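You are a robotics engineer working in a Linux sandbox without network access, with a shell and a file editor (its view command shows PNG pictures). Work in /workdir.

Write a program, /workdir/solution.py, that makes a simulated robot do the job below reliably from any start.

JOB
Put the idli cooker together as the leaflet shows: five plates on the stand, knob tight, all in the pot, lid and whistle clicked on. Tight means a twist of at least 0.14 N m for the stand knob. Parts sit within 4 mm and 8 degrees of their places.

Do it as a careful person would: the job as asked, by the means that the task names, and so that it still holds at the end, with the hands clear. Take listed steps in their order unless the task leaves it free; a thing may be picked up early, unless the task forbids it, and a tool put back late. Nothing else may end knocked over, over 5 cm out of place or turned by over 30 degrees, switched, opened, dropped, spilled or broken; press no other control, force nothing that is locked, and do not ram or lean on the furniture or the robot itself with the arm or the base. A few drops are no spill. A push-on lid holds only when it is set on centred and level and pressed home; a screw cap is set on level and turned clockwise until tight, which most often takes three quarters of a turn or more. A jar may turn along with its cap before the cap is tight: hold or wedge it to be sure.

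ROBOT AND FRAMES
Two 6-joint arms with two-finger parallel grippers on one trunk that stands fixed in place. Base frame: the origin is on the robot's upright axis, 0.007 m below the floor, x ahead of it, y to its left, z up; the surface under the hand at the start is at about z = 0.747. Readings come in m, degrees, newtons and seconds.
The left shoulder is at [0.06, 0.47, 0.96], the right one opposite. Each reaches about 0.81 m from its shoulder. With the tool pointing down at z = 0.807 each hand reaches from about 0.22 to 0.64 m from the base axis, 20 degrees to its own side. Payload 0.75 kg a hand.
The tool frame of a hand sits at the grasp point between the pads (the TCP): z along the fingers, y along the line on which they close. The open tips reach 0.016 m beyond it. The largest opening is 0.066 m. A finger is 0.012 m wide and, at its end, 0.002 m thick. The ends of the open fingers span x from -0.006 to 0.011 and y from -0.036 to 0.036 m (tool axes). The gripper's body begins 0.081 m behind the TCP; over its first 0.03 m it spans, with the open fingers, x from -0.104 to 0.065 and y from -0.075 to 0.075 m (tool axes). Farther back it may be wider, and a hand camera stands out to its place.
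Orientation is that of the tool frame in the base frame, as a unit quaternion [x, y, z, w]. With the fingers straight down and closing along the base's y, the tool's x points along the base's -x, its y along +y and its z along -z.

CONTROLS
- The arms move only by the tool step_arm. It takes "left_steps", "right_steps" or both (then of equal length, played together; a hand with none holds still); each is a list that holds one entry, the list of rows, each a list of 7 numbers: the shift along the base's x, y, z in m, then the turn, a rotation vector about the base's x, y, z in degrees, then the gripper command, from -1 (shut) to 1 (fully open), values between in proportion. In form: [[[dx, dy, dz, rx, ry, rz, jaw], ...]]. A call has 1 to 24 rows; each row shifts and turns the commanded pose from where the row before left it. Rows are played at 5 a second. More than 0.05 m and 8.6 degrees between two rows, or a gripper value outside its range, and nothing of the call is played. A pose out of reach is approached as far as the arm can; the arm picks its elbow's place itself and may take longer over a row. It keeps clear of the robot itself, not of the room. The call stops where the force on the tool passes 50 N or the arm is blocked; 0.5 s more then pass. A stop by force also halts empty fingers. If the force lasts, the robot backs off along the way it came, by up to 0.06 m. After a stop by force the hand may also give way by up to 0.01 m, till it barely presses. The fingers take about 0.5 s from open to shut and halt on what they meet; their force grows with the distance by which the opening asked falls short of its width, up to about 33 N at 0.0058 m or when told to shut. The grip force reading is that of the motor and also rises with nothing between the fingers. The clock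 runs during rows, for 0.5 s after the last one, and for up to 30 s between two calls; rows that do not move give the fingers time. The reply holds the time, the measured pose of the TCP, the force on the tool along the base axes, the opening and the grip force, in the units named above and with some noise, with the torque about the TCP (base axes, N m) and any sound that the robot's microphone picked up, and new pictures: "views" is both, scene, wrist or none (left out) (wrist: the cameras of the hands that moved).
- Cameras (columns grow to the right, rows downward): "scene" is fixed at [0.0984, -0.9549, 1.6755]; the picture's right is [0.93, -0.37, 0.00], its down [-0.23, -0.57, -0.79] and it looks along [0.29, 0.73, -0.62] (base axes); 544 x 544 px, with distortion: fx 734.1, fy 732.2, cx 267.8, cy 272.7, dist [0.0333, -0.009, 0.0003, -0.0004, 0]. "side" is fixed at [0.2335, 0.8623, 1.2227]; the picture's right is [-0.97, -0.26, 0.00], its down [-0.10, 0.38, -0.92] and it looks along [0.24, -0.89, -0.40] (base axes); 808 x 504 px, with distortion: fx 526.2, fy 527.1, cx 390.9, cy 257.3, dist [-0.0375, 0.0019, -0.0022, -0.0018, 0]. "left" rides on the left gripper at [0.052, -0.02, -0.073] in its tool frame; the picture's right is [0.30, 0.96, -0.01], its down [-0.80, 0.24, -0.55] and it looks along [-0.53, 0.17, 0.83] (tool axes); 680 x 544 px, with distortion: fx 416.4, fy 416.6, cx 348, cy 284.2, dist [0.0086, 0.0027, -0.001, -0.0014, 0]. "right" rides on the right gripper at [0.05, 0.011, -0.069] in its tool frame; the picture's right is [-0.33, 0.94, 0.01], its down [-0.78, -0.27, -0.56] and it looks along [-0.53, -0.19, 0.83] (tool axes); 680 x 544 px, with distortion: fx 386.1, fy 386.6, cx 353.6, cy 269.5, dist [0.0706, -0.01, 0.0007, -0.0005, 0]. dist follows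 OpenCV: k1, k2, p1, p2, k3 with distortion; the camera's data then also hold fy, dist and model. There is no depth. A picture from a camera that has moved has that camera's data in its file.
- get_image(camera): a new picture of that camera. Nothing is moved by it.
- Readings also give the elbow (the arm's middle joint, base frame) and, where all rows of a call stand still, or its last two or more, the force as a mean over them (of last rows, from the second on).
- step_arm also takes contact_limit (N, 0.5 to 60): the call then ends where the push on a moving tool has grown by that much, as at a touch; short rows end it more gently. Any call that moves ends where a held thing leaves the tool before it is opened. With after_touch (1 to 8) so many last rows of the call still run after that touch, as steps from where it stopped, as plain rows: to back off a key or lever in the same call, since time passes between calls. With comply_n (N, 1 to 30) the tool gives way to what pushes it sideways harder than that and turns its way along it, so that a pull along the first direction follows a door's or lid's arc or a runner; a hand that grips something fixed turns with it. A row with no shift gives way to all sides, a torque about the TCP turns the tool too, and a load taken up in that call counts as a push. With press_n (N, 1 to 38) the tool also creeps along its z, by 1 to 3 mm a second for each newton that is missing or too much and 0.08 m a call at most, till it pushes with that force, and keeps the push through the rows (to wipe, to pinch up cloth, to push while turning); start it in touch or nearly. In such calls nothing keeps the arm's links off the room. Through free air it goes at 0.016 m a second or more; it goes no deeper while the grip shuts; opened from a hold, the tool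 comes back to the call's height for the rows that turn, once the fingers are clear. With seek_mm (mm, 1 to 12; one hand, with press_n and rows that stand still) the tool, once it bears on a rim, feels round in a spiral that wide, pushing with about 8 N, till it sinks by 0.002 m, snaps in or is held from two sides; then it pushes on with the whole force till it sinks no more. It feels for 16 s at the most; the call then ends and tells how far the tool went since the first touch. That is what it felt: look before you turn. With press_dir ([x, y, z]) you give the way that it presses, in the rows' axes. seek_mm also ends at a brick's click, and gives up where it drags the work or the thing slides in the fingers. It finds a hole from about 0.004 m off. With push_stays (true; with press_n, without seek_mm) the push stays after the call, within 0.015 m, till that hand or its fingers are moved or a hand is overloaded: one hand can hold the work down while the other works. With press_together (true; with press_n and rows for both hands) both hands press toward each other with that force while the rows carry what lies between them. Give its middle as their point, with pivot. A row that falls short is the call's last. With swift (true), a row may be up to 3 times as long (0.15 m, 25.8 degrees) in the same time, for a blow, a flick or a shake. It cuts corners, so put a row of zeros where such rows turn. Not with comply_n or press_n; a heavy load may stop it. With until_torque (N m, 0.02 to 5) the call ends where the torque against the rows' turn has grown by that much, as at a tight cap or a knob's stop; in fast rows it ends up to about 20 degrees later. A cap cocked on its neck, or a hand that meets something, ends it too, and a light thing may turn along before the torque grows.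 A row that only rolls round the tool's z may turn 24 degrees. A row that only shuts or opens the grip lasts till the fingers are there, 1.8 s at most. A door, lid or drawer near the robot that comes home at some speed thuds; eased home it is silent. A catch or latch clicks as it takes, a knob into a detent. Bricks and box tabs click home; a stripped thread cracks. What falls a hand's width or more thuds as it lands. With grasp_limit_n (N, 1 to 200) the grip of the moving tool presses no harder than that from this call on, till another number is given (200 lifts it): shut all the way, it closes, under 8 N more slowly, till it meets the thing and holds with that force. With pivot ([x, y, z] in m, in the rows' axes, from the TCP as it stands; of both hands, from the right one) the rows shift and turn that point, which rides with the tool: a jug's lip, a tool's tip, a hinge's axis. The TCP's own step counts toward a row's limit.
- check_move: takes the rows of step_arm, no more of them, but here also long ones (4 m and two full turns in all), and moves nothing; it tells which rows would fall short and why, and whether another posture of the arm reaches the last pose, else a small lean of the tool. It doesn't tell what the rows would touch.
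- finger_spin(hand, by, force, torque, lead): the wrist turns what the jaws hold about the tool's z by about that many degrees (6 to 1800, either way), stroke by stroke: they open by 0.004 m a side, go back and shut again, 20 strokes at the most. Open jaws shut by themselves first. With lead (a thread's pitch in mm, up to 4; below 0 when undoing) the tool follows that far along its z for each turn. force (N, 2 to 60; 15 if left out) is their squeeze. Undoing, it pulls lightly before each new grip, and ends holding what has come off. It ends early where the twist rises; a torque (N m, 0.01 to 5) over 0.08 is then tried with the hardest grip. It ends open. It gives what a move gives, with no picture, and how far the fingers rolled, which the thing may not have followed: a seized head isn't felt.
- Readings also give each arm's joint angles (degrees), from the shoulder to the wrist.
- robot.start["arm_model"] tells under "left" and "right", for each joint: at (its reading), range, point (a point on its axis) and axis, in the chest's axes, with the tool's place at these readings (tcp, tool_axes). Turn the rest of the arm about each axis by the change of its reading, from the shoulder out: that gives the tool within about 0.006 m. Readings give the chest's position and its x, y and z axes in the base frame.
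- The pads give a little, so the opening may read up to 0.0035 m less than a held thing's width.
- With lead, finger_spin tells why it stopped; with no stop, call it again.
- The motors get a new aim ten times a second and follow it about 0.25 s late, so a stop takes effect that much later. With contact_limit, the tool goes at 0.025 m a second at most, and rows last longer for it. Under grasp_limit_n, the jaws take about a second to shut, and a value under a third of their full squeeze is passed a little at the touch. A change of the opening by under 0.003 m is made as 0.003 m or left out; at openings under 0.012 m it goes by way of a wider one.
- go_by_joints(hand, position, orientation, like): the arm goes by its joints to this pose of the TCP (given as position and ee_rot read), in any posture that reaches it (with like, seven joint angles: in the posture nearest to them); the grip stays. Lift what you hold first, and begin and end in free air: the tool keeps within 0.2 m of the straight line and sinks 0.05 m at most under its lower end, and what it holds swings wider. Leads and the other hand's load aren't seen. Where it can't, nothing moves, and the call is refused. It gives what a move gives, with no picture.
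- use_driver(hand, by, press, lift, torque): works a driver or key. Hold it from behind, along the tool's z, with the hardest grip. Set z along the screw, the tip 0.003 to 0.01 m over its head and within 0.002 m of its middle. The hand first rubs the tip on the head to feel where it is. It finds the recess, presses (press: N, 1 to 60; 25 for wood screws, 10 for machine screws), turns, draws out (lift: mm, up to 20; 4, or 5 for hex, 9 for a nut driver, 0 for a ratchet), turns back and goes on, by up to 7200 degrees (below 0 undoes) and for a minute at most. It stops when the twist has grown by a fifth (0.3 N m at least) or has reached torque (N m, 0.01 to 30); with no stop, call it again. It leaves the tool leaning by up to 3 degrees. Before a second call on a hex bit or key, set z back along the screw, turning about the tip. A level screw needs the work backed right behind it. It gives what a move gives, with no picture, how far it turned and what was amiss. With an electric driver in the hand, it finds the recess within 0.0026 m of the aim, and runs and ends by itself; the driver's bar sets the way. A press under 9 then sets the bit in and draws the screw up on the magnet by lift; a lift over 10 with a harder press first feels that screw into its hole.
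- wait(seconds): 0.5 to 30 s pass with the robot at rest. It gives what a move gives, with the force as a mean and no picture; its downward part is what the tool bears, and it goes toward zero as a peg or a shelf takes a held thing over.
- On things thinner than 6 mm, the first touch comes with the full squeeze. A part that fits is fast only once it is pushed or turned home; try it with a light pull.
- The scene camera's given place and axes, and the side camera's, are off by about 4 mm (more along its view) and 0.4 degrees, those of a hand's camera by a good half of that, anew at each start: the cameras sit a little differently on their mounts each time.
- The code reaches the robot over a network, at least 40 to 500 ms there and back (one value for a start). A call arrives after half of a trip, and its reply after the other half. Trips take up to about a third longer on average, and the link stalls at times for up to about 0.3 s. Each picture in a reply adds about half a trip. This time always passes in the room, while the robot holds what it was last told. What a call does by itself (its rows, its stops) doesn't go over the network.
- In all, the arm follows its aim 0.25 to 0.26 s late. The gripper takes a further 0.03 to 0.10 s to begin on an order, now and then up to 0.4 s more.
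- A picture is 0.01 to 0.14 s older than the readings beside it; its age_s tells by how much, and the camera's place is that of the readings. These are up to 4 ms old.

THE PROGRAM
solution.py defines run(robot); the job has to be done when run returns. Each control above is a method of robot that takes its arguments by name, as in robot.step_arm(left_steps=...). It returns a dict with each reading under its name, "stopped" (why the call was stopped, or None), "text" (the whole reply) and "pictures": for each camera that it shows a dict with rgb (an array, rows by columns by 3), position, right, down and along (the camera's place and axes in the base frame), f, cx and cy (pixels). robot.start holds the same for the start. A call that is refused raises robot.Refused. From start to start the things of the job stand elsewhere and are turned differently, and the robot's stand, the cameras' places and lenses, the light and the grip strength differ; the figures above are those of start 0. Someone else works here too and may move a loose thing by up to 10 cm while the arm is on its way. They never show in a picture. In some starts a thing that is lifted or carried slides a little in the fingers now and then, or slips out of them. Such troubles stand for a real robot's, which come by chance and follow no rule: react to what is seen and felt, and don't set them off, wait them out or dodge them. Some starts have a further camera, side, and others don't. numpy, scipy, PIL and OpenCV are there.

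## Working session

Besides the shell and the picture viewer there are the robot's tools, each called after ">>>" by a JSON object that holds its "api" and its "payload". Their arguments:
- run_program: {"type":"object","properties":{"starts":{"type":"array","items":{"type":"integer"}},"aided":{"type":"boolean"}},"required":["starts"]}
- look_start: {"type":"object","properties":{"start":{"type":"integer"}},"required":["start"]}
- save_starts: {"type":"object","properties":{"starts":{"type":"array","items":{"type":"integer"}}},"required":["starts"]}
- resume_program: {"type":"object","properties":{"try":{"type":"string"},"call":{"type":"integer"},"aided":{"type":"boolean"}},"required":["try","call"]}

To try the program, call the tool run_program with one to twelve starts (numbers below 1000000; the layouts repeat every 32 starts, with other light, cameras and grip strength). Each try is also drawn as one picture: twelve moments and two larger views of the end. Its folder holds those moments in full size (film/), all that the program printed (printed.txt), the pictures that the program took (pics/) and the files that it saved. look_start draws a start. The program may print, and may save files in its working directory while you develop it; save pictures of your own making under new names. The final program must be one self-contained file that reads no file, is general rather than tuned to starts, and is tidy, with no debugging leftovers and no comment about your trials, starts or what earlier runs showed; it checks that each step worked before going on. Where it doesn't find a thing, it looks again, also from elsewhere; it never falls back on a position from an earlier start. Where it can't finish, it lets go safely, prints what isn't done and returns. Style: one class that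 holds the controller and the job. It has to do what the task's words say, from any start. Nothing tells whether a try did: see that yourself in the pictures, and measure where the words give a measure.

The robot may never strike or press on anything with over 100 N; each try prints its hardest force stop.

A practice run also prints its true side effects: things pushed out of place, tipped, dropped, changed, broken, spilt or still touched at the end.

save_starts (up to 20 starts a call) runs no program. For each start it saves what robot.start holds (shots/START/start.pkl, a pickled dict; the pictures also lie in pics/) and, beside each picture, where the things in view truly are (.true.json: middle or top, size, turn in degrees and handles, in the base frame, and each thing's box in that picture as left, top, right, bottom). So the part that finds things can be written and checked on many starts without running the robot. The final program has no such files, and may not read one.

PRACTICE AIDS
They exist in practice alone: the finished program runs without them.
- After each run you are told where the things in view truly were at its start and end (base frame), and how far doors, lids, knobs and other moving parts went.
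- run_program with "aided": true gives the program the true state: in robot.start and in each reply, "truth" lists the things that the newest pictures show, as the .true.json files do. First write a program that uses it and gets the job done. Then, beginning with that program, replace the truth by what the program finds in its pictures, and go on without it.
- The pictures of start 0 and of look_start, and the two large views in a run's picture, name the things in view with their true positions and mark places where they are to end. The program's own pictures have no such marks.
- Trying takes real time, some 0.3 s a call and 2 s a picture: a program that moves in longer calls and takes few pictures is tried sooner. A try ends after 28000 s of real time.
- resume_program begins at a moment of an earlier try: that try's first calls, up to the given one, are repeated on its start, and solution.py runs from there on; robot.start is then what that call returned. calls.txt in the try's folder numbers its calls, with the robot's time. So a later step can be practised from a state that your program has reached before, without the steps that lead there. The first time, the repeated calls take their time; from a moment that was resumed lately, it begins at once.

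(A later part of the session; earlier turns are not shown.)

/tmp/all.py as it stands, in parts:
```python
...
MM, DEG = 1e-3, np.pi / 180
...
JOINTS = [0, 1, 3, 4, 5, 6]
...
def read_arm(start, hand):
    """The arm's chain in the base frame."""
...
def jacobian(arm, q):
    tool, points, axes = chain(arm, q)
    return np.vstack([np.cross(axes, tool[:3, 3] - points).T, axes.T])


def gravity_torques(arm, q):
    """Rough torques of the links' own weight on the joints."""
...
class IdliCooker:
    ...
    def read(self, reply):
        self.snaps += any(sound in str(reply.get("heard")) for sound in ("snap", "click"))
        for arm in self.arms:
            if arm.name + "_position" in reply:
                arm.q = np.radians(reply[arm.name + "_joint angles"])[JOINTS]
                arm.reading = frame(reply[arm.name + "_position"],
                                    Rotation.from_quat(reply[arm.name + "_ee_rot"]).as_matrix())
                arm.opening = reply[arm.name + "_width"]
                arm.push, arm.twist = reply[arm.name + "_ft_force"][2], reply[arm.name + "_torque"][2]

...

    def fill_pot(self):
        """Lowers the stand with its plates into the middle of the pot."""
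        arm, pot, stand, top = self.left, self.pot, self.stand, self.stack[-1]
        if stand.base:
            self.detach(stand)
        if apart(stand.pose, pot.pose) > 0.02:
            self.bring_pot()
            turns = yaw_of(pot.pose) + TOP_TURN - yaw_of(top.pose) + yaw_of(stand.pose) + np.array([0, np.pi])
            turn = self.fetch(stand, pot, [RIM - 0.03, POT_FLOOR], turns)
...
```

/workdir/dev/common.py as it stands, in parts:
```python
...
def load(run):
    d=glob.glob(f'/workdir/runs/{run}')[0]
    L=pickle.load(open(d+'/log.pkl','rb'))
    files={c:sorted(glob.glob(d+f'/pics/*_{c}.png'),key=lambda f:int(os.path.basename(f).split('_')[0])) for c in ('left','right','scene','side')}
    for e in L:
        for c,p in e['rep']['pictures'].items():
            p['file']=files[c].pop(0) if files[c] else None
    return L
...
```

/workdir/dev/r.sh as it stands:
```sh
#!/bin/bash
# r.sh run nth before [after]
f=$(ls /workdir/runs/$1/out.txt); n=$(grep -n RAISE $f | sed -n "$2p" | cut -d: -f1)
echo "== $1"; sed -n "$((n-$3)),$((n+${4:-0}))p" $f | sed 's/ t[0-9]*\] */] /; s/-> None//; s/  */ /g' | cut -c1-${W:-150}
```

```bash
cd /workdir/dev; cat lib.py | head -40; cat > jt.py <<'E'
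from lib import *
import sys
run,a,b=sys.argv[1].replace('s','_start'),int(sys.argv[2]),int(sys.argv[3]); h=sys.argv[4] if len(sys.argv)>4 else 'left'; L=load(run)
arm=read_arm(L[0]['rep'],h)
for k in range(a,b+1):
    e=L[k]; r=e['rep']; q=np.radians(r[h+'_joint angles'])[JOINTS]
    aim=L[k+1]['aim'][h][0]
    tau=-jacobian(arm,q).T@np.r_[r[h+'_ft_force'],r[h+'_torque']]
    print(k,e['tag'][-8:],'q',np.degrees(q)[[1,2,4]].round(1),'lead',np.degrees(aim-q)[[1,2,4]].round(2),'tau',tau[[1,2,4]].round(2),'|F| %.0f'%norm(r[h+'_ft_force']),'g',gravity_torques(arm,q)[[1,2]].round(1),'STOP' if r['stopped'] else '')
E
python3 jt.py 026s8 606 622 right;  python3 jt.py 026s19 645 657 right
```

```text
import os
os.environ['OMP_NUM_THREADS']='1'; os.environ['OPENBLAS_NUM_THREADS']='1'
from common import *
_s=''.join(open(_f).read() for _f in sorted(glob.glob('/workdir/src/p*.py'))); open('/tmp/all.py','w').write(_s); exec(compile(_s,'/tmp/all.py','exec'))
np.set_printoptions(linewidth=220,suppress=True,precision=2)
def mkview(p):
    rgb=p['rgb'] if p.get('rgb') is not None else rd(p['file'])
    T=frame(p['position'],rot(rotvec(np.array([p['right'],p['down'],p['along']]).T)))
    return Record(rgb=rgb,read=T,pose=T,focal=np.array([p['f'],p['fy']]),centre=np.array([p['cx'],p['cy']]),dist=np.array(p['dist'],float),spots=dark_spots(rgb))
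KIND={'idli plate':'plate','idli stand':'stand','stand knob':'knob','whistle':'whistle','idli pot lid':'lid','idli pot':'pot'}
class Fake:
    def __init__(s,start): s.start=start
def replay(run,tags=None):
    """views with the run's last calibration, and the truth"""
    L=load(run)
    def rep(e): r=dict(e['rep']); r['pictures']={c:withrgb(p) for c,p in r['pictures'].items() if c in('left','right')}; return r
    d=IdliCooker(Fake(rep(L[0]))); V=[]; T={}
    for e in L:
        for h,st in e.get('state',{}).items(): getattr(d,h).faults=st['faults']; d.scale=st['scale']; d.board=st['board']
    for k,e in enumerate(L):
        for t in e['rep'].get('truth',[]):
            if t['name'] in KIND and t['name']!='idli plate': T[KIND[t['name']]]=t
            if t['name']=='green board': T['board']=t
        for h in e.get('state',{}):
            if k and (tags is None or e['tag'].startswith(tags)):
                r=rep(e); d.read(r); v=d.view_of(getattr(d,h),r); v.tag=e['tag']; v.k=k; v.T=dict(T); v.truth=r.get('truth'); V.append(v)
    return d,V
def tguess(d,v,kind):
    t=v.T[kind]; return upright([*t['centre'][:2],t['foot_top_z'][0]-v.T['board']['foot_top_z'][1]+d.board],np.radians(t['yaw']))
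def draw(v,pose,circles,scale,im=None,col=(255,0,255),z=1):
    im=v.rgb.copy() if im is None else im
    for r,h,*c in circles:
        for p in project(v,apply(pose,scale*(circle(r*MM,h*MM,60)+np.r_[c or (0,0),0]*MM))): cv2.circle(im,(int((p[0]+.5)*z),int((p[1]+.5)*z)),1,col,-1)
    return im
def crop(v,pose,circles,scale,size=400,pad=1.25):
    px=project(v,apply(pose,scale*np.vstack([circle(r*MM,h*MM,30) for r,h in circles]))); c=(px.min(0)+px.max(0))/2; w=(px.max(0)-px.min(0)).max()*pad
    z=size/w; M=np.array([[z,0,size/2-c[0]*z],[0,z,size/2-c[1]*z]]); im=cv2.warpAffine(v.rgb,M,(size,size),flags=cv2.INTER_CUBIC)
    im=(255*(im/255.)**0.6).astype(np.uint8)
    for i,(r,h) in enumerate(circles):
        for p in project(v,apply(pose,scale*circle(r*MM,h*MM,40)))@M[:,:2].T+M[:,2]: cv2.circle(im,(int(round(p[0])),int(round(p[1]))),1,[(255,0,255),(0,255,255),(255,255,0),(0,0,255),(255,0,0)][i%5],-1)
606 p/settle q [42.8 60.1 49.7] lead [-2.69 -1.56  0.46] tau [-2.59  0.33  1.28] |F| 10 g [8.6 4. ] 
607 p/settle q [42.9 60.  50. ] lead [-0.02 -1.67  0.34] tau [-1.58 -5.53 -3.83] |F| 23 g [8.6 4. ] 
608 p/settle q [43.  60.  49.7] lead [-2.86 -1.79  0.16] tau [-5.08 -3.25 -1.01] |F| 8 g [8.6 4. ] 
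609 p/settle q [42.7 59.9 49.7] lead [-2.6  -1.86  0.64] tau [-3.69 -1.41  0.05] |F| 7 g [8.6 4. ] 
610 p/settle q [43.  59.4 50.1] lead [-0.32 -1.41  0.35] tau [-0.37 -4.19 -3.31] |F| 20 g [8.6 4. ] 
611 p/settle q [42.9 59.7 49.6] lead [-2.94 -0.86  0.31] tau [0.06 5.64 4.49] |F| 28 g [8.6 4. ] 
612 p/settle q [42.8 59.7 50.1] lead [-2.84 -0.77  0.35] tau [-1.84  1.57  2.1 ] |F| 13 g [8.6 4. ] 
613 ke/grasp q [42.8 59.7 50.2] lead [-2.84 -0.77  0.25] tau [0.89 3.58 2.72] |F| 15 g [8.6 4. ] 
614 ift/take q [42.9 56.9 54.9] lead [-4.3  -1.74 -0.04] tau [-10.09  -5.81  -0.95] |F| 17 g [8.6 4. ] 
615 ift/take q [42.9 56.8 54.9] lead [0. 0. 0.] tau [-2.92 -4.06 -2.25] |F| 13 g [8.6 4. ] STOP
616 ift/take q [42.9 56.9 53.7] lead [-4.16  0.12 -0.2 ] tau [-6.66  1.34  3.46] |F| 30 g [8.6 4. ] 
617 n/travel q [43.1 51.4 60.3] lead [0. 0. 0.] tau [-4.64 -6.93 -4.35] |F| 24 g [8.6 4. ] STOP
618 n/travel q [43.4 46.3 64.5] lead [-3.32  0.97 -0.57] tau [-8.86 -5.7  -1.38] |F| 15 g [8.7 4. ] 
619 n/travel q [43.2 49.  63.1] lead [0. 0. 0.] tau [-3.3  -4.71 -2.95] |F| 16 g [8.7 4. ] STOP
620 n/travel q [43.4 44.6 66.8] lead [-0.24 -0.18  0.14] tau [-3.8  -4.01 -2.29] |F| 12 g [8.7 4. ] 
621 n/travel q [43.2 48.2 64.7] lead [0. 0. 0.] tau [-5.93 -7.61 -4.69] |F| 24 g [8.6 4. ] STOP
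622 n/travel q [43.6 42.9 68.7] lead [-0.33  0.51 -0.06] tau [ -7.5  -10.35  -7.07] |F| 37 g [8.7 4. ] 
645 p/settle q [45.4 64.2 21.4] lead [-0.3   0.08 -0.45] tau [4.95 4.15 1.41] |F| 10 g [8.9 4.2] 
646 p/settle q [45.1 64.8 21.3] lead [-2.77 -0.47  0.22] tau [-0.75  4.62  3.04] |F| 26 g [8.9 4.1] 
647 p/settle q [45.1 64.6 21.7] lead [-0.01 -0.95 -0.03] tau [ 0.98 -4.36 -2.7 ] |F| 27 g [8.9 4.2] 
648 p/settle q [45.3 64.2 21.7] lead [-0.02 -0.82 -0.34] tau [ 2.4  -2.   -1.91] |F| 18 g [8.9 4.2] 
649 ke/grasp q [45.5 64.1 21.4] lead [-0.22 -0.72 -0.04] tau [ 2.57 -1.3  -1.68] |F| 15 g [8.9 4.2] 
650 ift/take q [45.  62.9 25.7] lead [-4.45 -1.39 -0.05] tau [-10.31  -5.87  -1.55] |F| 16 g [8.9 4.2] 
651 ift/take q [45.  62.3 25.5] lead [-6.13 -1.23 -0.48] tau [-12.38  -2.25   0.87] |F| 36 g [8.9 4.2] 
652 ift/take q [45.  62.5 25.6] lead [0. 0. 0.] tau [0.92 2.18 1.  ] |F| 9 g [8.9 4.2] STOP
653 n/travel q [44.9 62.4 27.2] lead [0. 0. 0.] tau [-2.68 -3.95 -1.82] |F| 13 g [8.9 4.2] STOP
654 n/travel q [45.  60.  30.3] lead [-4.23  0.11 -0.31] tau [-11.88  -5.97  -1.16] |F| 20 g [8.9 4.2] 
655 n/travel q [44.9 58.2 32.4] lead [0. 0. 0.] tau [-1.42 -1.64 -0.64] |F| 5 g [8.9 4.2] STOP
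656 n/travel q [45.  55.1 35.8] lead [-3.96  0.34 -0.43] tau [-10.69  -5.98  -1.34] |F| 17 g [9.  4.2] 
657 start q [45.  52.2 38.7] lead [-4.51  1.02 -1.  ] tau [-10.88  -5.64  -0.96] |F| 18 g [9.  4.3] 
```

```bash
cd /workdir/dev; cat > jt2.py <<'E'
from lib import *
import sys,re
for f in sorted(glob.glob('/workdir/runs/02[346]_start*/log.pkl')):
    L=pickle.load(open(f,'rb'))
    for h in('left','right'):
        arm=read_arm(L[0]['rep'],h); out=[]
        for k in range(1,len(L)-2):
            e=L[k]; r=e['rep']
            if 'bring_pot' not in e['tag'] or h+'_steps' not in e['kw'] or not 0.001<r[h+'_width']<0.006: continue
            if not e['tag'].endswith(('take','travel')): continue
            q=np.radians(r[h+'_joint angles'])[JOINTS]; q0=np.radians(L[k-1]['rep'][h+'_joint angles'])[JOINTS]
            aim=L[k+1]['aim'][h][0]
            tau=-jacobian(arm,q).T@np.r_[r[h+'_ft_force'],r[h+'_torque']]
            out.append('%s q2 %.1f%+.1f q3 %.0f ld%.1f t%.1f%s'%(e['tag'][-4:-2],q0[1]/DEG,(q-q0)[1]/DEG,q[2]/DEG,(aim-q)[1]/DEG,tau[1]-tau[4],' STOP' if r['stopped'] else ''))
            if len(out)==1: reach=norm(np.array(r[h+'_position'][:2])-arm.shoulder[:2])
        if out and reach>0.58: print(f.split('/')[-2][2:],h[0],'%.2f'%reach,' | '.join(out[:4]))
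E
python3 jt2.py
```

```text
3_start1 r 0.62 ta q2 39.5-1.1 q3 71 ld-3.8 t-8.4 | av q2 38.4+10.0 q3 50 ld-1.3 t0.2
3_start5 r 0.64 ta q2 40.9-0.5 q3 64 ld-4.2 t-8.1
4_start5 r 0.64 ta q2 40.3-0.7 q3 65 ld-4.1 t-8.0 | av q2 39.6+3.9 q3 55 ld-1.1 t0.8
4_start6 r 0.60 ta q2 31.2-1.5 q3 84 ld-4.5 t-7.0 | av q2 29.7+15.8 q3 54 ld-1.3 t0.8
4_start7 l 0.70 ta q2 51.9+0.0 q3 48 ld-4.7 t-9.6 | av q2 51.9-0.8 q3 49 ld0.0 t1.1 STOP | av q2 51.1+0.2 q3 44 ld-4.0 t-7.1 | av q2 51.3+0.0 q3 45 ld0.0 t-0.2 STOP
6_start10 r 0.58 ta q2 28.5-1.5 q3 92 ld-3.4 t-7.0 | ta q2 27.0-0.6 q3 90 ld-3.6 t-6.8 | av q2 26.4+20.6 q3 53 ld-0.8 t0.6 | av q2 47.0+0.5 q3 52 ld-1.0 t-0.6
6_start13 r 0.64 ta q2 45.3-0.1 q3 56 ld-4.5 t-8.9 | ta q2 45.2+0.0 q3 55 ld-6.0 t-12.7 | ta q2 45.2-0.1 q3 55 ld-7.3 t-16.0 | av q2 45.1+0.1 q3 53 ld0.0 t-0.8 STOP
6_start14 r 0.63 ta q2 41.1-1.0 q3 62 ld-3.5 t-6.8 | ta q2 40.1-0.4 q3 61 ld-3.5 t-6.2
6_start15 r 0.63 ta q2 38.3-0.7 q3 70 ld-4.0 t-7.9 | ta q2 37.6-1.3 q3 69 ld-4.0 t-7.8 | av q2 36.3+8.9 q3 52 ld-1.1 t0.1
6_start16 r 0.65 ta q2 42.5-0.2 q3 64 ld-5.2 t-10.4 | ta q2 42.3+0.0 q3 64 ld-7.0 t-14.7 | ta q2 42.3-0.1 q3 64 ld0.0 t-1.0 STOP | av q2 42.2+3.1 q3 55 ld0.0 t-0.8
6_start18 r 0.63 ta q2 35.7-2.6 q3 80 ld-3.6 t-7.5 | ta q2 33.1-0.5 q3 79 ld-4.0 t-7.7 | av q2 32.6+11.0 q3 53 ld-1.3 t-0.0 | av q2 43.6+4.3 q3 50 ld-1.0 t0.6
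6_start19 r 0.68 ta q2 45.5-0.5 q3 63 ld-4.4 t-8.8 | ta q2 45.0+0.0 q3 62 ld-6.1 t-13.3 | ta q2 45.0+0.0 q3 63 ld0.0 t-0.1 STOP | av q2 45.0-0.1 q3 62 ld0.0 t-0.9 STOP
6_start8 r 0.63 ta q2 42.8+0.1 q3 57 ld-4.3 t-9.1 | ta q2 42.9+0.0 q3 57 ld0.0 t-0.7 STOP | ta q2 42.9+0.0 q3 57 ld-4.2 t-10.1 | av q2 42.9+0.2 q3 51 ld0.0 t-0.3 STOP
```

```bash
cd /workdir/dev; cat > jt2.py <<'E'
from lib import *
import sys,re
for f in sorted(glob.glob('/workdir/runs/%s_start*/log.pkl'%sys.argv[1])):
    L=pickle.load(open(f,'rb')); line=f.split('/')[-2][2:].replace('_start','s')
    for h in('right','left'):
        arm=read_arm(L[0]['rep'],h); seen=-9
        for k in range(1,len(L)-2):
            e=L[k]; r=e['rep']
            if 'fill_pot' not in e['tag'] or h+'_steps' not in e['kw'] or not e['tag'].endswith('take') or .01<r[h+'_width']<.02: continue
            if k<seen+4: continue
            seen=k; j=k
            while L[j+1]['tag'].endswith('take') and not L[j+1]['rep']['stopped']: j+=1
            r=L[j]['rep']
            q=np.radians(r[h+'_joint angles'])[JOINTS]; q0=np.radians(L[k-1]['rep'][h+'_joint angles'])[JOINTS]
            tau=-jacobian(arm,q).T@np.r_[r[h+'_ft_force'],r[h+'_torque']]; reach=norm(np.array(r[h+'_position'][:2])-arm.shoulder[:2]); g=gravity_torques(arm,q)[1]
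            line+=' | %s%s r%.2f q%.0f,%.0f d%+.1f g%.1f t%.1f'%(h[0],'P' if r[h+'_width']<.01 else 'S',reach,q[1]/DEG,q[2]/DEG,(q-q0)[1]/DEG,g,tau[4]-tau[1])
    if '|' in line: print(line)
E
python3 jt2.py "02[346]"
```

```text
3s0 | rP r0.49 q13,109 d-1.9 g5.9 t6.9 | lS r0.51 q32,69 d-1.1 g7.5 t6.9 | lS r0.52 q34,65 d-0.4 g7.6 t7.3 | lS r0.52 q34,66 d-0.5 g7.6 t6.6 | lS r0.52 q35,65 d-0.6 g7.6 t6.7 | lS r0.52 q35,65 d-0.6 g7.6 t7.1 | lS r0.52 q34,65 d-0.7 g7.6 t7.0 | lS r0.48 q26,78 d-0.9 g7.0 t6.3 | lS r0.51 q34,66 d-0.7 g7.6 t6.8
3s1 | rP r0.62 q38,71 d-1.1 g8.2 t8.4 | lS r0.41 q14,99 d-1.6 g5.7 t6.0 | lS r0.40 q13,100 d-1.7 g5.6 t5.4
3s2 | rP r0.52 q34,70 d-0.5 g7.6 t8.4 | lS r0.45 q22,88 d-1.5 g6.5 t6.2 | lS r0.49 q29,76 d-1.1 g7.1 t6.4
3s3 | rP r0.55 q23,89 d-0.9 g7.1 t6.7 | lS r0.50 q31,70 d-0.5 g7.3 t6.0 | lS r0.50 q31,70 d-1.4 g7.4 t5.9 | lS r0.50 q31,70 d-1.0 g7.4 t6.3 | lS r0.50 q31,70 d-0.5 g7.3 t5.4 | lS r0.50 q31,69 d-1.1 g7.4 t5.7 | lS r0.50 q30,70 d-0.8 g7.3 t6.0
3s5 | rP r0.64 q40,64 d-0.5 g8.5 t8.1
4s0 | rP r0.49 q13,110 d-1.7 g6.0 t6.9 | lS r0.50 q31,71 d-0.6 g7.4 t6.8 | lS r0.52 q35,66 d-0.4 g7.6 t6.8
4s3 | rP r0.55 q22,90 d-1.1 g7.0 t6.6 | lS r0.53 q36,59 d-0.5 g7.8 t5.2
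4s4 | rP r0.52 q16,103 d-0.9 g6.4 t7.4 | lS r0.51 q35,64 d-0.4 g7.6 t8.1 | lS r0.51 q35,64 d-0.4 g7.6 t8.7 | lS r0.51 q35,64 d-0.2 g7.6 t7.4
4s5 | rP r0.64 q40,65 d-0.7 g8.5 t8.0 | lS r0.48 q29,74 d-1.2 g7.1 t6.0
4s6 | rP r0.60 q30,84 d-1.5 g7.6 t7.0 | lS r0.47 q25,83 d-1.3 g6.8 t5.5
4s7 | lS r0.47 q26,82 d-1.0 g6.8 t6.7 | lP r0.70 q52,48 d+0.0 g9.3 t9.6
6s10 | rP r0.59 q26,90 d-2.1 g7.4 t6.8 | lS r0.50 q30,72 d-1.6 g7.3 t9.2 | lS r0.50 q31,70 d-1.0 g7.4 t8.5
6s12 | rP r0.56 q23,91 d-2.5 g7.1 t6.9 | lS r0.39 q10,105 d-1.8 g5.3 t5.9 | lS r0.55 q40,53 d-0.9 g8.1 t7.4
6s13 | rP r0.64 q45,55 d-0.2 g8.8 t16.0
6s14 | rP r0.63 q40,61 d-1.4 g8.4 t6.2 | lS r0.50 q34,65 d-1.2 g7.5 t8.3 | lP r0.55 q44,51 d-0.6 g8.2 t5.7 | lS r0.46 q28,76 d-1.6 g7.0 t7.6
6s15 | rP r0.63 q36,69 d-2.0 g8.3 t7.8 | lP r0.52 q34,65 d-1.0 g7.6 t-0.4 | lS r0.51 q34,66 d-0.8 g7.6 t6.6 | lS r0.50 q32,69 d-0.8 g7.4 t6.3
6s16 | rP r0.65 q42,64 d-0.2 g8.6 t14.7 | lS r0.47 q27,80 d-1.2 g6.9 t6.0 | lS r0.49 q30,74 d-1.0 g7.2 t6.4
6s17 | rP r0.53 q40,57 d-1.1 g8.0 t7.7 | lP r0.52 q35,64 d-1.5 g7.7 t6.7 | lS r0.50 q31,70 d-1.6 g7.4 t6.8
6s18 | rP r0.63 q33,79 d-3.1 g8.0 t7.7 | lS r0.52 q36,62 d-0.7 g7.7 t6.6 | lS r0.48 q29,75 d-1.0 g7.1 t6.1
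6s19 | rP r0.69 q45,62 d-0.5 g8.9 t13.3 | lS r0.45 q24,84 d-1.0 g6.6 t6.4
6s8 | rP r0.63 q43,57 d+0.1 g8.6 t9.1
6s9 | rP r0.53 q37,62 d-0.8 g7.8 t6.9 | lS r0.53 q36,63 d-1.4 g7.8 t6.5 | lP r0.47 q24,84 d-2.0 g6.7 t5.8 | lS r0.51 q32,69 d-1.4 g7.5 t7.0
```

```bash
cd /workdir/dev; grep -m1 "scale" ../runs/026_start11/out.txt | cut -c1-700; ./r.sh 026_start11 1 14 0; ./r.sh 026_start11 2 7 0; W=170 ./r.sh 026_start12 1 52 0 | grep -v "ease\|aim \|travel" | head -32
```

```text
[65 t192]  -> None  scale 1.0277 board 0.7448 pot<541.8 -208.4 744.8 y-90 t0.0> lid<330.0 -287.3 744.8 y0 t0.0> stand<403.6 -110.4 744.8 y-0 t0.0> knob<300.4 44.4 744.8 y-0 t0.0> whistle<324.4 -27.3 744.8 y0 t0.0> plate 1<429.7 295.0 744.8 y49 t0.0> plate 2<579.9 96.9 744.9 y52 t0.0> plate 3<594.0 -54.2 744.8 y145 t0.0> plate 4<397.2 137.0 744.8 y-26 t0.1> plate 5<607.2 254.3 744.7 y114 t0.1>
== 026_start11
[174] sight view174 stand -> True <391.8 298.6 744.8 y30 t0.0>
[177] settle left <393.5 297.6 902.5 y-30 t0.0> 0.0015 at <392.9 298.9 901.9 y-30 t0.3> F7.4 T-0.08 w34.0
[182] lower left <393.5 297.6 875.5 y-30 t0.0> 0.0035 -> False at <391.2 298.8 874.3 y-30 t0.2> F6.0 T-0.05 w34.0
[188] settle left <393.5 297.6 874.5 y-30 t0.0> at <393.4 297.9 873.5 y-30 t0.2> F-0.3 T0.03 w34.0
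[189] grip <1.0 -1.7 128.6 y-60 t0.0> w5.8
[190] put_down left <450.0 290.0 744.8 y30 t0.0>
[191] travel left <451.7 289.0 901.4 y-30 t0.0> 
[192] check_grip left -> view192 grip <0.9 -1.5 129.1 y-60 t0.1> w5.8
[193] settle left <451.5 289.2 893.9 y-30 t0.1> 0.002 at <451.5 288.8 895.4 y-30 t0.1> F3.6 T0.04 w5.8
[202] lower left <451.5 289.2 857.9 y-30 t0.1> -> True at <452.4 289.3 873.2 y-30 t0.6> F16.6 T0.06 w5.8
[202] let_go left
[203] ease left at <452.4 289.3 873.2 y-30 t0.7> F12.7 T-0.01 w5.8
[207] sight view207 stand -> True <450.5 290.2 744.8 y30 t0.0>
[207] -> True 
[207] RAISE thread_plate 2 : the plate can't be taken to the stand
== 026_start11
[227] check_grip left -> view227 grip <0.6 -1.6 129.7 y-60 t0.4> w5.8
[228] settle left <401.3 298.9 894.5 y-30 t0.4> 0.002 at <400.8 299.3 895.3 y-30 t0.4> F3.5 T0.04 w5.8
[238] lower left <401.3 298.9 858.5 y-30 t0.4> -> True at <402.4 299.2 873.9 y-30 t0.3> F18.5 T0.09 w5.8
[238] let_go left
[239] ease left at <402.4 299.1 873.9 y-30 t0.2> F12.8 T-0.02 w5.8
[243] sight view243 stand -> True <401.1 300.1 744.8 y30 t0.0>
[243] -> True 
[243] RAISE thread_plate 2 : the plate can't be taken to the stand
== 026_start12
[952] grip <2.9 -2.9 21.0 y-45 t0.0> w17.5
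[953] -> 0 
[953] line_up lid 0.05 0 lid
[957] check_grip left -> view957 grip <2.9 -2.9 19.5 y-45 t0.0> w17.5
[957] sight view957 pot lid -> True <378.0 158.8 754.0 y-48 t0.0>
[959] settle left <380.9 156.0 984.6 y-45 t0.0> 0.0012 at <381.6 155.0 985.0 y-45 t0.1> F5.1 T0.03 w17.5
[960] check_grip left -> view960 grip <2.9 -2.9 20.4 y-45 t0.0> w17.5
[960] sight view960 pot lid -> True <377.8 158.9 754.0 y-48 t0.0>
[962] settle left <380.6 156.0 978.4 y-45 t0.0> 0.0005 at <380.6 155.6 977.7 y-45 t0.1> F2.1 T0.02 w17.5
[970] lower left <380.6 156.0 952.7 y-45 t0.0> 0.002 -> True at <381.0 155.8 961.0 y-45 t0.2> F13.0 T-0.01 w17.5
[975] STOP stopped in row 1 (left hand): the force on the tool passed its limit at 50 N (the readings are from after the stop); the commanded pose is now the measured one
[975] press left 34 at <380.2 156.3 956.2 y-45 t0.5> F-1.6 T-0.01 w16.6
[975] holds_fast lid
[978] check_grip left -> view978 grip <2.9 -2.9 20.4 y-45 t0.0> w16.4
[978] -> False 
[978] line_up lid 0.05 0 lid
[980] check_grip left -> view980 grip <2.9 -2.9 20.4 y-45 t0.0> w16.4
[980] sight view980 pot lid -> True <378.0 158.6 754.0 y-48 t0.0>
[983] settle left <380.9 155.7 985.2 y-45 t0.0> 0.0012 at <380.5 156.5 984.1 y-45 t0.3> F-4.5 T0.04 w16.4
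[984] check_grip left -> view984 grip <2.9 -2.9 20.4 y-45 t0.0> w16.4
[984] sight view984 pot lid -> True <378.1 158.7 754.0 y-48 t0.0>
[985] settle left <381.0 155.8 978.2 y-45 t0.0> 0.0005 at <381.0 155.7 978.3 y-45 t0.2> F6.2 T0.00 w16.4
[996] lower left <381.0 155.8 952.5 y-45 t0.0> 0.002 -> True at <380.5 155.7 955.8 y-45 t0.4> F19.0 T0.00 w16.4
[1003] press left 34 at <380.6 155.6 955.4 y-45 t0.5> F39.1 T0.07 w16.4
[1003] holds_fast lid
[1006] check_grip left -> view1006 grip <2.9 -2.9 20.4 y-45 t0.0> w16.4
[1006] -> False 
[1006] line_up lid 0.05 0 lid
[1008] check_grip left -> view1008 grip <2.9 -2.9 20.4 y-45 t0.0> w16.4
[1008] sight view1008 pot lid -> True <378.2 158.5 754.0 y-48 t0.0>
[1009] settle left <381.1 155.7 985.2 y-45 t0.0> 0.0012 at <381.4 155.5 986.5 y-45 t0.1> F6.1 T0.04 w16.4
```

```bash
cd /workdir/dev; grep -n "RAISE\|STOP\|heard\|click_on\|fill_pot" ../runs/026_start12/out.txt | cut -c1-110 | head -24; python3 - <<'E'
from lib import *
L=load('026_start12')
last=None
for k,e in enumerate(L):
    T=e['rep'].get('truth')
    if not T or not 900<k<1060: continue
    g=lambda n:[t for t in T if t['name']==n]
    s=''
    for n in('whistle','idli pot lid'):
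        for t in g(n): s+=' %s %s z%.1f t%.1f'%(n[-3:],(np.array(t['centre'][:2])*1e3).round(1),t['foot_top_z'][0]*1e3,t['tilt'])
    print(k,e['tag'][-22:],s)
E
```

```text
449:[620 t1304] fill_pot 
538:[808 t1652] click_on lid pot 0.151 0.142 plate 3
583:[889 t1805]      !! heard : snap
594:[900 t1836] click_on whistle lid 0.05 0.038 lid
639:[975 t1977]      STOP stopped in row 1 (left hand): the force on the tool passed its limit at 50 N (the re
672:[1033 t2052]      STOP stopped in row 1 (left hand): the force on the tool passed its limit at 50 N (the r
678:[1036 t2057] RAISE click_on whistle lid 0.05 0.038 lid : the whistle doesn't click on
692:[1062 t2120] click_on whistle lid 0.05 0.038 lid
752:[1180 t2289] RAISE click_on whistle lid 0.05 0.038 lid : the whistle doesn't click on
766:[1205 t2348] click_on whistle lid 0.05 0.038 lid
826:[1319 t2514] RAISE click_on whistle lid 0.05 0.038 lid : the whistle doesn't click on
840:[1344 t2574] click_on whistle lid 0.05 0.038 lid
900:[1453 t2731] RAISE click_on whistle lid 0.05 0.038 lid : the whistle doesn't click on
914:[1479 t2791] click_on whistle lid 0.05 0.038 lid
974:[1595 t2957] RAISE click_on whistle lid 0.05 0.038 lid : the whistle doesn't click on
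988:[1619 t3013] click_on whistle lid 0.05 0.038 lid
1048:[1727 t3168] RAISE click_on whistle lid 0.05 0.038 lid : the whistle doesn't click on
1062:[1751 t3211] click_on whistle lid 0.05 0.038 lid
1085:[1803 t3284]      STOP stopped in row 1 (left hand): the force on the tool passed its limit at 50 N (the 
1123:[1867 t3367] RAISE click_on whistle lid 0.05 0.038 lid : the whistle doesn't click on
901 hift/take/grasp/travel  tle [ 403. -301.] z753.0 t0.0 lid [382. 156.] z900.0 t0.0
902 hift/take/grasp/travel  tle [ 403. -301.] z753.0 t0.0 lid [382. 156.] z900.0 t0.0
903 fetch/shift/take/grasp  tle [ 403. -301.] z753.0 t0.0 lid [382. 156.] z900.0 t0.0
904 fetch/shift/take/grasp  tle [ 403. -301.] z753.0 t0.0 lid [382. 156.] z900.0 t0.0
905 hift/take/grasp/settle  tle [ 403. -301.] z753.0 t0.0 lid [382. 156.] z900.0 t0.0
906 hift/take/grasp/settle  tle [ 403. -301.] z753.0 t0.0 lid [382. 156.] z900.0 t0.0
907 hift/take/grasp/settle  tle [ 403. -301.] z753.0 t0.0 lid [382. 156.] z900.0 t0.0
908 hift/take/grasp/settle  tle [ 403. -301.] z753.0 t0.0 lid [382. 156.] z900.0 t0.0
909 shift/take/grasp/lower  tle [ 403. -301.] z753.0 t0.0 lid [382. 156.] z900.0 t0.0
910 shift/take/grasp/lower  tle [ 403. -301.] z753.0 t0.0 lid [382. 156.] z900.0 t0.0
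911 shift/take/grasp/lower  tle [ 403. -301.] z753.0 t0.0 lid [382. 156.] z900.0 t0.0
912 shift/take/grasp/lower  tle [ 403. -301.] z753.0 t0.0 lid [382. 156.] z900.0 t0.0
913 shift/take/grasp/lower  tle [ 403. -301.] z753.0 t0.0 lid [382. 156.] z900.0 t0.0
914 shift/take/grasp/lower  tle [ 403. -301.] z753.0 t0.0 lid [382. 156.] z900.0 t0.0
915 shift/take/grasp/lower  tle [ 403. -301.] z753.0 t0.0 lid [382. 156.] z900.0 t0.0
916 shift/take/grasp/lower  tle [ 403. -301.] z753.0 t0.0 lid [382. 156.] z900.0 t0.0
917 fetch/shift/take/grasp  tle [ 403. -301.] z753.0 t0.0 lid [382. 156.] z900.0 t0.0
918 ck_on/fetch/shift/take  tle [ 402. -302.] z780.0 t0.0 lid [382. 156.] z900.0 t0.0
919 /shift/put_down/travel  tle [331. -22.] z781.0 t0.0 lid [382. 156.] z900.0 t0.0
920 ft/put_down/check_grip  tle [331. -22.] z781.0 t0.0 lid [382. 156.] z900.0 t0.0
921 /shift/put_down/settle  tle [332. -21.] z777.0 t0.0 lid [382. 156.] z900.0 t0.0
922 h/shift/put_down/lower  tle [333. -22.] z772.0 t0.0 lid [382. 156.] z900.0 t0.0
923 h/shift/put_down/lower  tle [332. -22.] z768.0 t0.0 lid [382. 156.] z900.0 t0.0
924 h/shift/put_down/lower  tle [332. -21.] z764.0 t0.0 lid [382. 156.] z900.0 t0.0
925 h/shift/put_down/lower  tle [332. -22.] z760.0 t0.0 lid [382. 156.] z900.0 t0.0
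926 h/shift/put_down/lower  tle [332. -21.] z757.0 t0.0 lid [382. 156.] z900.0 t0.0
927 h/shift/put_down/lower  tle [332. -22.] z753.0 t0.0 lid [382. 156.] z900.0 t0.0
928 h/shift/put_down/lower  tle [332. -21.] z753.0 t0.0 lid [382. 156.] z900.0 t0.0
929 h/shift/put_down/lower  tle [332. -21.] z753.0 t0.0 lid [382. 156.] z900.0 t0.0
930 h/shift/put_down/lower  tle [333. -21.] z753.0 t0.0 lid [382. 156.] z900.0 t0.0
931 t/put_down/let_go/ease  tle [333. -21.] z753.0 t0.0 lid [382. 156.] z900.0 t0.0
932 /shift/put_down/let_go  tle [333. -21.] z753.0 t0.0 lid [382. 156.] z900.0 t0.0
933 /shift/put_down/let_go  tle [333. -21.] z753.0 t0.0 lid [382. 156.] z900.0 t0.0
934 /shift/put_down/let_go  tle [333. -21.] z753.0 t0.0 lid [382. 156.] z900.0 t0.0
935 n/fetch/shift/put_down  tle [333. -21.] z753.0 t0.0 lid [382. 156.] z900.0 t0.0
936 etch/take/grasp/travel  tle [333. -21.] z753.0 t0.0 lid [382. 156.] z900.0 t0.0
937 etch/take/grasp/travel  tle [333. -21.] z753.0 t0.0 lid [382. 156.] z900.0 t0.0
938 etch/take/grasp/travel  tle [333. -21.] z753.0 t0.0 lid [382. 156.] z900.0 t0.0
939 etch/take/grasp/travel  tle [333. -21.] z753.0 t0.0 lid [382. 156.] z900.0 t0.0
940 etch/take/grasp/travel  tle [333. -21.] z753.0 t0.0 lid [382. 156.] z900.0 t0.0
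941 etch/take/grasp/travel  tle [333. -21.] z753.0 t0.0 lid [382. 156.] z900.0 t0.0
942 ck_on/fetch/take/grasp  tle [333. -21.] z753.0 t0.0 lid [382. 156.] z900.0 t0.0
943 ck_on/fetch/take/grasp  tle [333. -21.] z753.0 t0.0 lid [382. 156.] z900.0 t0.0
944 etch/take/grasp/settle  tle [333. -21.] z753.0 t0.0 lid [382. 156.] z900.0 t0.0
945 fetch/take/grasp/lower  tle [333. -21.] z753.0 t0.0 lid [382. 156.] z900.0 t0.0
946 fetch/take/grasp/lower  tle [333. -21.] z753.0 t0.0 lid [382. 156.] z900.0 t0.0
947 fetch/take/grasp/lower  tle [333. -21.] z753.0 t0.0 lid [382. 156.] z900.0 t0.0
948 fetch/take/grasp/lower  tle [333. -21.] z753.0 t0.0 lid [382. 156.] z900.0 t0.0
949 etch/take/grasp/settle  tle [333. -21.] z753.0 t0.0 lid [382. 156.] z900.0 t0.0
950 etch/take/grasp/settle  tle [333. -21.] z753.0 t0.0 lid [382. 156.] z900.0 t0.0
951 etch/take/grasp/settle  tle [333. -21.] z753.0 t0.0 lid [382. 156.] z900.0 t0.0
952 ck_on/fetch/take/grasp  tle [333. -22.] z754.0 t0.0 lid [382. 156.] z900.0 t0.0
953 click_on/fetch/take  tle [330. -20.] z781.0 t1.0 lid [382. 156.] z900.0 t0.0
954 lick_on/line_up/travel  tle [319.   3.] z975.0 t0.0 lid [382. 156.] z900.0 t0.0
955 lick_on/line_up/travel  tle [343.  64.] z980.0 t0.0 lid [382. 156.] z900.0 t0.0
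956 lick_on/line_up/travel  tle [383. 158.] z981.0 t0.0 lid [382. 156.] z900.0 t0.0
957 line_up/aim/check_grip  tle [383. 158.] z981.0 t0.0 lid [382. 156.] z900.0 t0.0
958 lick_on/line_up/settle  tle [383. 157.] z968.0 t0.0 lid [382. 156.] z900.0 t0.0
959 lick_on/line_up/settle  tle [383. 155.] z964.0 t0.0 lid [382. 156.] z900.0 t0.0
960 line_up/aim/check_grip  tle [383. 155.] z964.0 t0.0 lid [382. 156.] z900.0 t0.0
961 lick_on/line_up/settle  tle [382. 156.] z959.0 t0.0 lid [382. 156.] z900.0 t0.0
962 lick_on/line_up/settle  tle [382. 155.] z957.0 t0.0 lid [382. 156.] z900.0 t0.0
963 click_on/lower  tle [382. 155.] z954.0 t0.0 lid [382. 156.] z900.0 t0.0
964 click_on/lower  tle [382. 156.] z950.0 t0.0 lid [382. 156.] z900.0 t0.0
965 click_on/lower  tle [382. 157.] z947.0 t0.0 lid [382. 156.] z900.0 t0.0
966 click_on/lower  tle [382. 156.] z945.0 t0.0 lid [382. 156.] z900.0 t0.0
967 click_on/lower  tle [382. 156.] z941.0 t0.0 lid [382. 156.] z900.0 t0.0
968 click_on/lower  tle [382. 156.] z940.0 t0.0 lid [382. 156.] z900.0 t0.0
969 click_on/lower  tle [382. 156.] z940.0 t0.0 lid [382. 156.] z900.0 t0.0
970 click_on/lower  tle [382. 156.] z940.0 t0.0 lid [382. 156.] z900.0 t0.0
971 click_on/press  tle [382. 156.] z940.0 t0.0 lid [382. 156.] z900.0 t0.0
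972 click_on/press  tle [382. 156.] z940.0 t0.0 lid [382. 156.] z900.0 t0.0
973 click_on/press  tle [382. 156.] z940.0 t0.0 lid [382. 156.] z900.0 t0.0
974 click_on/press  tle [382. 156.] z940.0 t0.0 lid [382. 156.] z900.0 t0.0
975 click_on/press  tle [382. 156.] z940.0 t0.0 lid [382. 156.] z900.0 t0.0
976 ick_on/holds_fast/ease  tle [382. 156.] z941.0 t0.0 lid [382. 156.] z900.0 t0.0
977 click_on/holds_fast  tle [384. 154.] z969.0 t1.0 lid [382. 156.] z900.0 t0.0
978 /holds_fast/check_grip  tle [384. 154.] z969.0 t1.0 lid [382. 156.] z900.0 t0.0
979 lick_on/line_up/travel  tle [384. 154.] z992.0 t1.0 lid [382. 156.] z900.0 t0.0
980 line_up/aim/check_grip  tle [384. 154.] z992.0 t1.0 lid [382. 156.] z900.0 t0.0
981 lick_on/line_up/settle  tle [384. 154.] z978.0 t1.0 lid [382. 156.] z900.0 t0.0
982 lick_on/line_up/settle  tle [382. 156.] z972.0 t1.0 lid [382. 156.] z900.0 t0.0
983 lick_on/line_up/settle  tle [382. 156.] z968.0 t0.0 lid [382. 156.] z900.0 t0.0
984 line_up/aim/check_grip  tle [382. 156.] z968.0 t0.0 lid [382. 156.] z900.0 t0.0
985 lick_on/line_up/settle  tle [382. 156.] z963.0 t0.0 lid [382. 156.] z900.0 t0.0
986 click_on/lower  tle [382. 156.] z960.0 t0.0 lid [382. 156.] z900.0 t0.0
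987 click_on/lower  tle [383. 156.] z958.0 t0.0 lid [382. 156.] z900.0 t0.0
988 click_on/lower  tle [383. 157.] z954.0 t0.0 lid [382. 156.] z900.0 t0.0
989 click_on/lower  tle [383. 156.] z952.0 t0.0 lid [382. 156.] z900.0 t0.0
990 click_on/lower  tle [383. 156.] z948.0 t0.0 lid [382. 156.] z900.0 t0.0
991 click_on/lower  tle [382. 156.] z946.0 t0.0 lid [382. 156.] z900.0 t0.0
992 click_on/lower  tle [381. 156.] z941.0 t0.0 lid [382. 156.] z900.0 t0.0
993 click_on/lower  tle [381. 156.] z940.0 t0.0 lid [382. 156.] z900.0 t0.0
994 click_on/lower  tle [382. 156.] z940.0 t0.0 lid [382. 156.] z900.0 t0.0
995 click_on/lower  tle [382. 156.] z940.0 t1.0 lid [382. 156.] z900.0 t0.0
996 click_on/lower  tle [382. 156.] z940.0 t1.0 lid [382. 156.] z900.0 t0.0
997 click_on/press  tle [382. 156.] z940.0 t1.0 lid [382. 156.] z900.0 t0.0
998 click_on/press  tle [382. 156.] z940.0 t1.0 lid [382. 156.] z900.0 t0.0
999 click_on/press  tle [382. 156.] z940.0 t1.0 lid [382. 156.] z900.0 t0.0
1000 click_on/press  tle [382. 156.] z940.0 t1.0 lid [382. 156.] z900.0 t0.0
1001 click_on/press  tle [382. 156.] z940.0 t1.0 lid [382. 156.] z900.0 t0.0
1002 click_on/press  tle [382. 156.] z940.0 t1.0 lid [382. 156.] z900.0 t0.0
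1003 click_on/press  tle [382. 156.] z940.0 t1.0 lid [382. 156.] z900.0 t0.0
1004 ick_on/holds_fast/ease  tle [382. 156.] z940.0 t1.0 lid [382. 156.] z900.0 t0.0
1005 click_on/holds_fast  tle [382. 155.] z955.0 t0.0 lid [382. 156.] z900.0 t0.0
1006 /holds_fast/check_grip  tle [382. 155.] z955.0 t0.0 lid [382. 156.] z900.0 t0.0
1007 lick_on/line_up/travel  tle [382. 155.] z981.0 t0.0 lid [382. 156.] z900.0 t0.0
1008 line_up/aim/check_grip  tle [382. 155.] z982.0 t0.0 lid [382. 156.] z900.0 t0.0
1009 lick_on/line_up/settle  tle [383. 155.] z971.0 t0.0 lid [382. 156.] z900.0 t0.0
1010 line_up/aim/check_grip  tle [383. 156.] z971.0 t0.0 lid [382. 156.] z900.0 t0.0
1011 lick_on/line_up/settle  tle [383. 156.] z963.0 t0.0 lid [382. 156.] z900.0 t0.0
1012 lick_on/line_up/settle  tle [383. 156.] z962.0 t0.0 lid [382. 156.] z900.0 t0.0
1013 lick_on/line_up/settle  tle [383. 155.] z962.0 t0.0 lid [382. 156.] z900.0 t0.0
1014 click_on/lower  tle [382. 156.] z958.0 t0.0 lid [382. 156.] z900.0 t0.0
1015 click_on/lower  tle [381. 156.] z955.0 t0.0 lid [382. 156.] z900.0 t0.0
1016 click_on/lower  tle [381. 156.] z951.0 t0.0 lid [382. 156.] z900.0 t0.0
1017 click_on/lower  tle [381. 157.] z948.0 t0.0 lid [382. 156.] z900.0 t0.0
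1018 click_on/lower  tle [382. 156.] z944.0 t0.0 lid [382. 156.] z900.0 t0.0
1019 click_on/lower  tle [382. 156.] z940.0 t0.0 lid [382. 156.] z900.0 t0.0
1020 click_on/lower  tle [382. 156.] z940.0 t0.0 lid [382. 156.] z900.0 t0.0
1021 click_on/lower  tle [382. 156.] z940.0 t0.0 lid [382. 156.] z900.0 t0.0
1022 click_on/lower  tle [382. 156.] z940.0 t0.0 lid [382. 156.] z900.0 t0.0
1023 click_on/press  tle [382. 156.] z940.0 t1.0 lid [382. 156.] z900.0 t0.0
1024 click_on/press  tle [382. 156.] z940.0 t1.0 lid [382. 156.] z900.0 t0.0
1025 click_on/press  tle [382. 156.] z940.0 t0.0 lid [382. 156.] z900.0 t0.0
1026 click_on/press  tle [382. 156.] z940.0 t0.0 lid [382. 156.] z900.0 t0.0
1027 click_on/press  tle [382. 156.] z940.0 t0.0 lid [382. 156.] z900.0 t0.0
1028 click_on/press  tle [382. 156.] z940.0 t1.0 lid [382. 156.] z900.0 t0.0
1029 click_on/press  tle [382. 156.] z940.0 t0.0 lid [382. 156.] z900.0 t0.0
1030 click_on/press  tle [382. 156.] z940.0 t0.0 lid [382. 156.] z900.0 t0.0
1031 click_on/press  tle [382. 156.] z940.0 t0.0 lid [382. 156.] z900.0 t0.0
1032 click_on/press  tle [382. 156.] z940.0 t0.0 lid [382. 156.] z900.0 t0.0
1033 click_on/press  tle [382. 156.] z940.0 t0.0 lid [382. 156.] z900.0 t0.0
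1034 ick_on/holds_fast/ease  tle [381. 156.] z940.0 t0.0 lid [382. 156.] z900.0 t0.0
1035 click_on/holds_fast  tle [381. 156.] z956.0 t0.0 lid [382. 156.] z900.0 t0.0
1036 /holds_fast/check_grip  tle [381. 156.] z956.0 t0.0 lid [382. 156.] z900.0 t0.0
1037 start  tle [381. 155.] z984.0 t0.0 lid [382. 156.] z900.0 t0.0
1038 put_down/travel  tle [540. 242.] z982.0 t0.0 lid [382. 156.] z900.0 t0.0
1039 put_down/travel  tle [551. 239.] z783.0 t0.0 lid [382. 156.] z900.0 t0.0
1040 put_down/check_grip  tle [551. 239.] z783.0 t0.0 lid [382. 156.] z900.0 t0.0
1041 put_down/settle  tle [554. 237.] z777.0 t1.0 lid [382. 156.] z900.0 t0.0
1042 put_down/lower  tle [554. 236.] z773.0 t0.0 lid [382. 156.] z900.0 t0.0
1043 put_down/lower  tle [554. 236.] z768.0 t0.0 lid [382. 156.] z900.0 t0.0
1044 put_down/lower  tle [554. 236.] z763.0 t0.0 lid [382. 156.] z900.0 t0.0
1045 put_down/lower  tle [555. 235.] z760.0 t0.0 lid [382. 156.] z900.0 t0.0
1046 put_down/lower  tle [554. 235.] z757.0 t0.0 lid [382. 156.] z900.0 t0.0
1047 put_down/lower  tle [556. 235.] z754.0 t0.0 lid [382. 156.] z900.0 t0.0
1048 put_down/lower  tle [557. 235.] z754.0 t1.0 lid [382. 156.] z900.0 t0.0
1049 put_down/lower  tle [557. 235.] z754.0 t1.0 lid [382. 156.] z900.0 t0.0
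1050 put_down/lower  tle [557. 235.] z754.0 t1.0 lid [382. 156.] z900.0 t0.0
1051 put_down/let_go/ease  tle [557. 235.] z754.0 t1.0 lid [382. 156.] z900.0 t0.0
1052 put_down/let_go  tle [557. 235.] z753.0 t0.0 lid [382. 156.] z900.0 t0.0
1053 put_down/let_go  tle [557. 235.] z753.0 t0.0 lid [382. 156.] z900.0 t0.0
1054 put_down/let_go  tle [557. 235.] z753.0 t0.0 lid [382. 156.] z900.0 t0.0
1055 put_down  tle [557. 235.] z753.0 t0.0 lid [382. 156.] z900.0 t0.0
1056 review/travel  tle [557. 235.] z753.0 t0.0 lid [382. 156.] z900.0 t0.0
1057 review/travel  tle [557. 235.] z753.0 t0.0 lid [382. 156.] z900.0 t0.0
1058 review  tle [557. 235.] z753.0 t0.0 lid [382. 156.] z900.0 t0.0
1059 review/travel  tle [557. 235.] z753.0 t0.0 lid [382. 156.] z900.0 t0.0
```

```bash
cd /workdir/dev; cat > stag.py <<'E'
from lib import *
import sys
for run in sys.argv[1:]:
  L=load(run.replace('s','_start')); last=None; print(run)
  for k,e in enumerate(L):
    T=e['rep'].get('truth')
    if not T: continue
    P=sorted([t for t in T if t['name']=='idli plate'],key=lambda t:t['centre'][2])
    if len(P)<5 or np.ptp([p['centre'][0] for p in P])>0.03 or np.ptp([p['centre'][1] for p in P])>0.03: continue
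    y=np.array([p['yaw'] for p in P]); d=(np.diff(y)+180)%360-180
    if last is None or abs((d-last+180)%360-180).max()>4:
        print(' ',k,e['tag'][-30:],d.round(),'tilt %.0f'%P[0]['tilt'],'z',P[0]['foot_top_z'][0]); last=d
E
python3 stag.py 026s12 026s15 | head -40; python3 ev.py 026
```

```text
026s12
  414 thread_plate/travel [60. 59. 60. 66.] tilt 0 z 0.764
  418 thread_plate/settle [60. 59. 60. 61.] tilt 0 z 0.764
  492 start_knob/roll [60. 59. 67. 40.] tilt 0 z 0.764
026s15
  335 thread_plate/travel [87. 47. 60. 65.] tilt 0 z 0.772
  346 thread_plate/lower [87. 42. 84. 46.] tilt 5 z 0.766
  347 thread_plate/lower [ 84.  40. 134.   2.] tilt 0 z 0.772
026_start8 t1438 st487.2/1 kn121.0 lid152.1/1.0 wh330.1/0.0 stag[59, 60, 60, 59] top106 tilt3.0 tw2 0.39 R21 
026_start9 t1570 st1.4/4 kn120.8 lid0.0/144.0 wh0.0/38.3 stag[60, 59, 60, 59] top60 tilt0.0 tw3 0.30 R1 
026_start10 t1413 st2.0/4 kn121.0 lid0.0/144.0 wh0.0/38.0 stag[60, 59, 60, 60] top60 tilt0.0 tw3 0.32 R1 
026_start11 t828 st506.4/0 kn0.0 lid225.7/0.0 wh259.1/0.0 stag[78, 62, 31, 4] top149 tilt0.0  R7 
026_start12 t3416 st0.0/4 kn120.8 lid0.0/143.2 wh191.1/-143.2 stag[61, 59, 67, 40] top61 tilt0.0 tw5 0.31 R7 
026_start13 t1737 st403.4/1 kn121.2 lid196.4/1.0 wh486.4/0.0 stag[59, 60, 60, 60] top178 tilt18.0 tw2 0.35 R22 
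026_start14 t1552 st0.0/4 kn120.4 lid0.0/142.8 wh0.0/38.8 stag[60, 60, 60, 60] top59 tilt0.0 tw7 0.31 R1 
026_start15 t1663 st1.0/4 kn120.4 lid0.0/143.9 wh0.0/37.7 stag[85, 39, 134, 3] top60 tilt0.0 tw2 0.53 R2 
026_start16 t1526 st1.0/4 kn120.8 lid0.0/144.2 wh0.0/38.0 stag[60, 59, 60, 60] top60 tilt0.0 tw2 0.54 R0 
026_start17 t1491 st0.0/3 kn121.2 lid0.0/142.8 wh0.0/38.0 stag[61, 59, 58, 60] top60 tilt0.0 tw4 0.35 R0 
026_start18 t1597 st0.0/3 kn120.8 lid0.0/142.2 wh0.0/39.0 stag[61, 60, 60, 60] top61 tilt0.0 tw3 0.36 R0 
026_start19 t1510 st192.3/-1 kn120.6 lid279.0/-14.7 wh545.1/13.7 stag[60, 59, 59, 61] top111 tilt25.0 tw3 0.28 R21 
```

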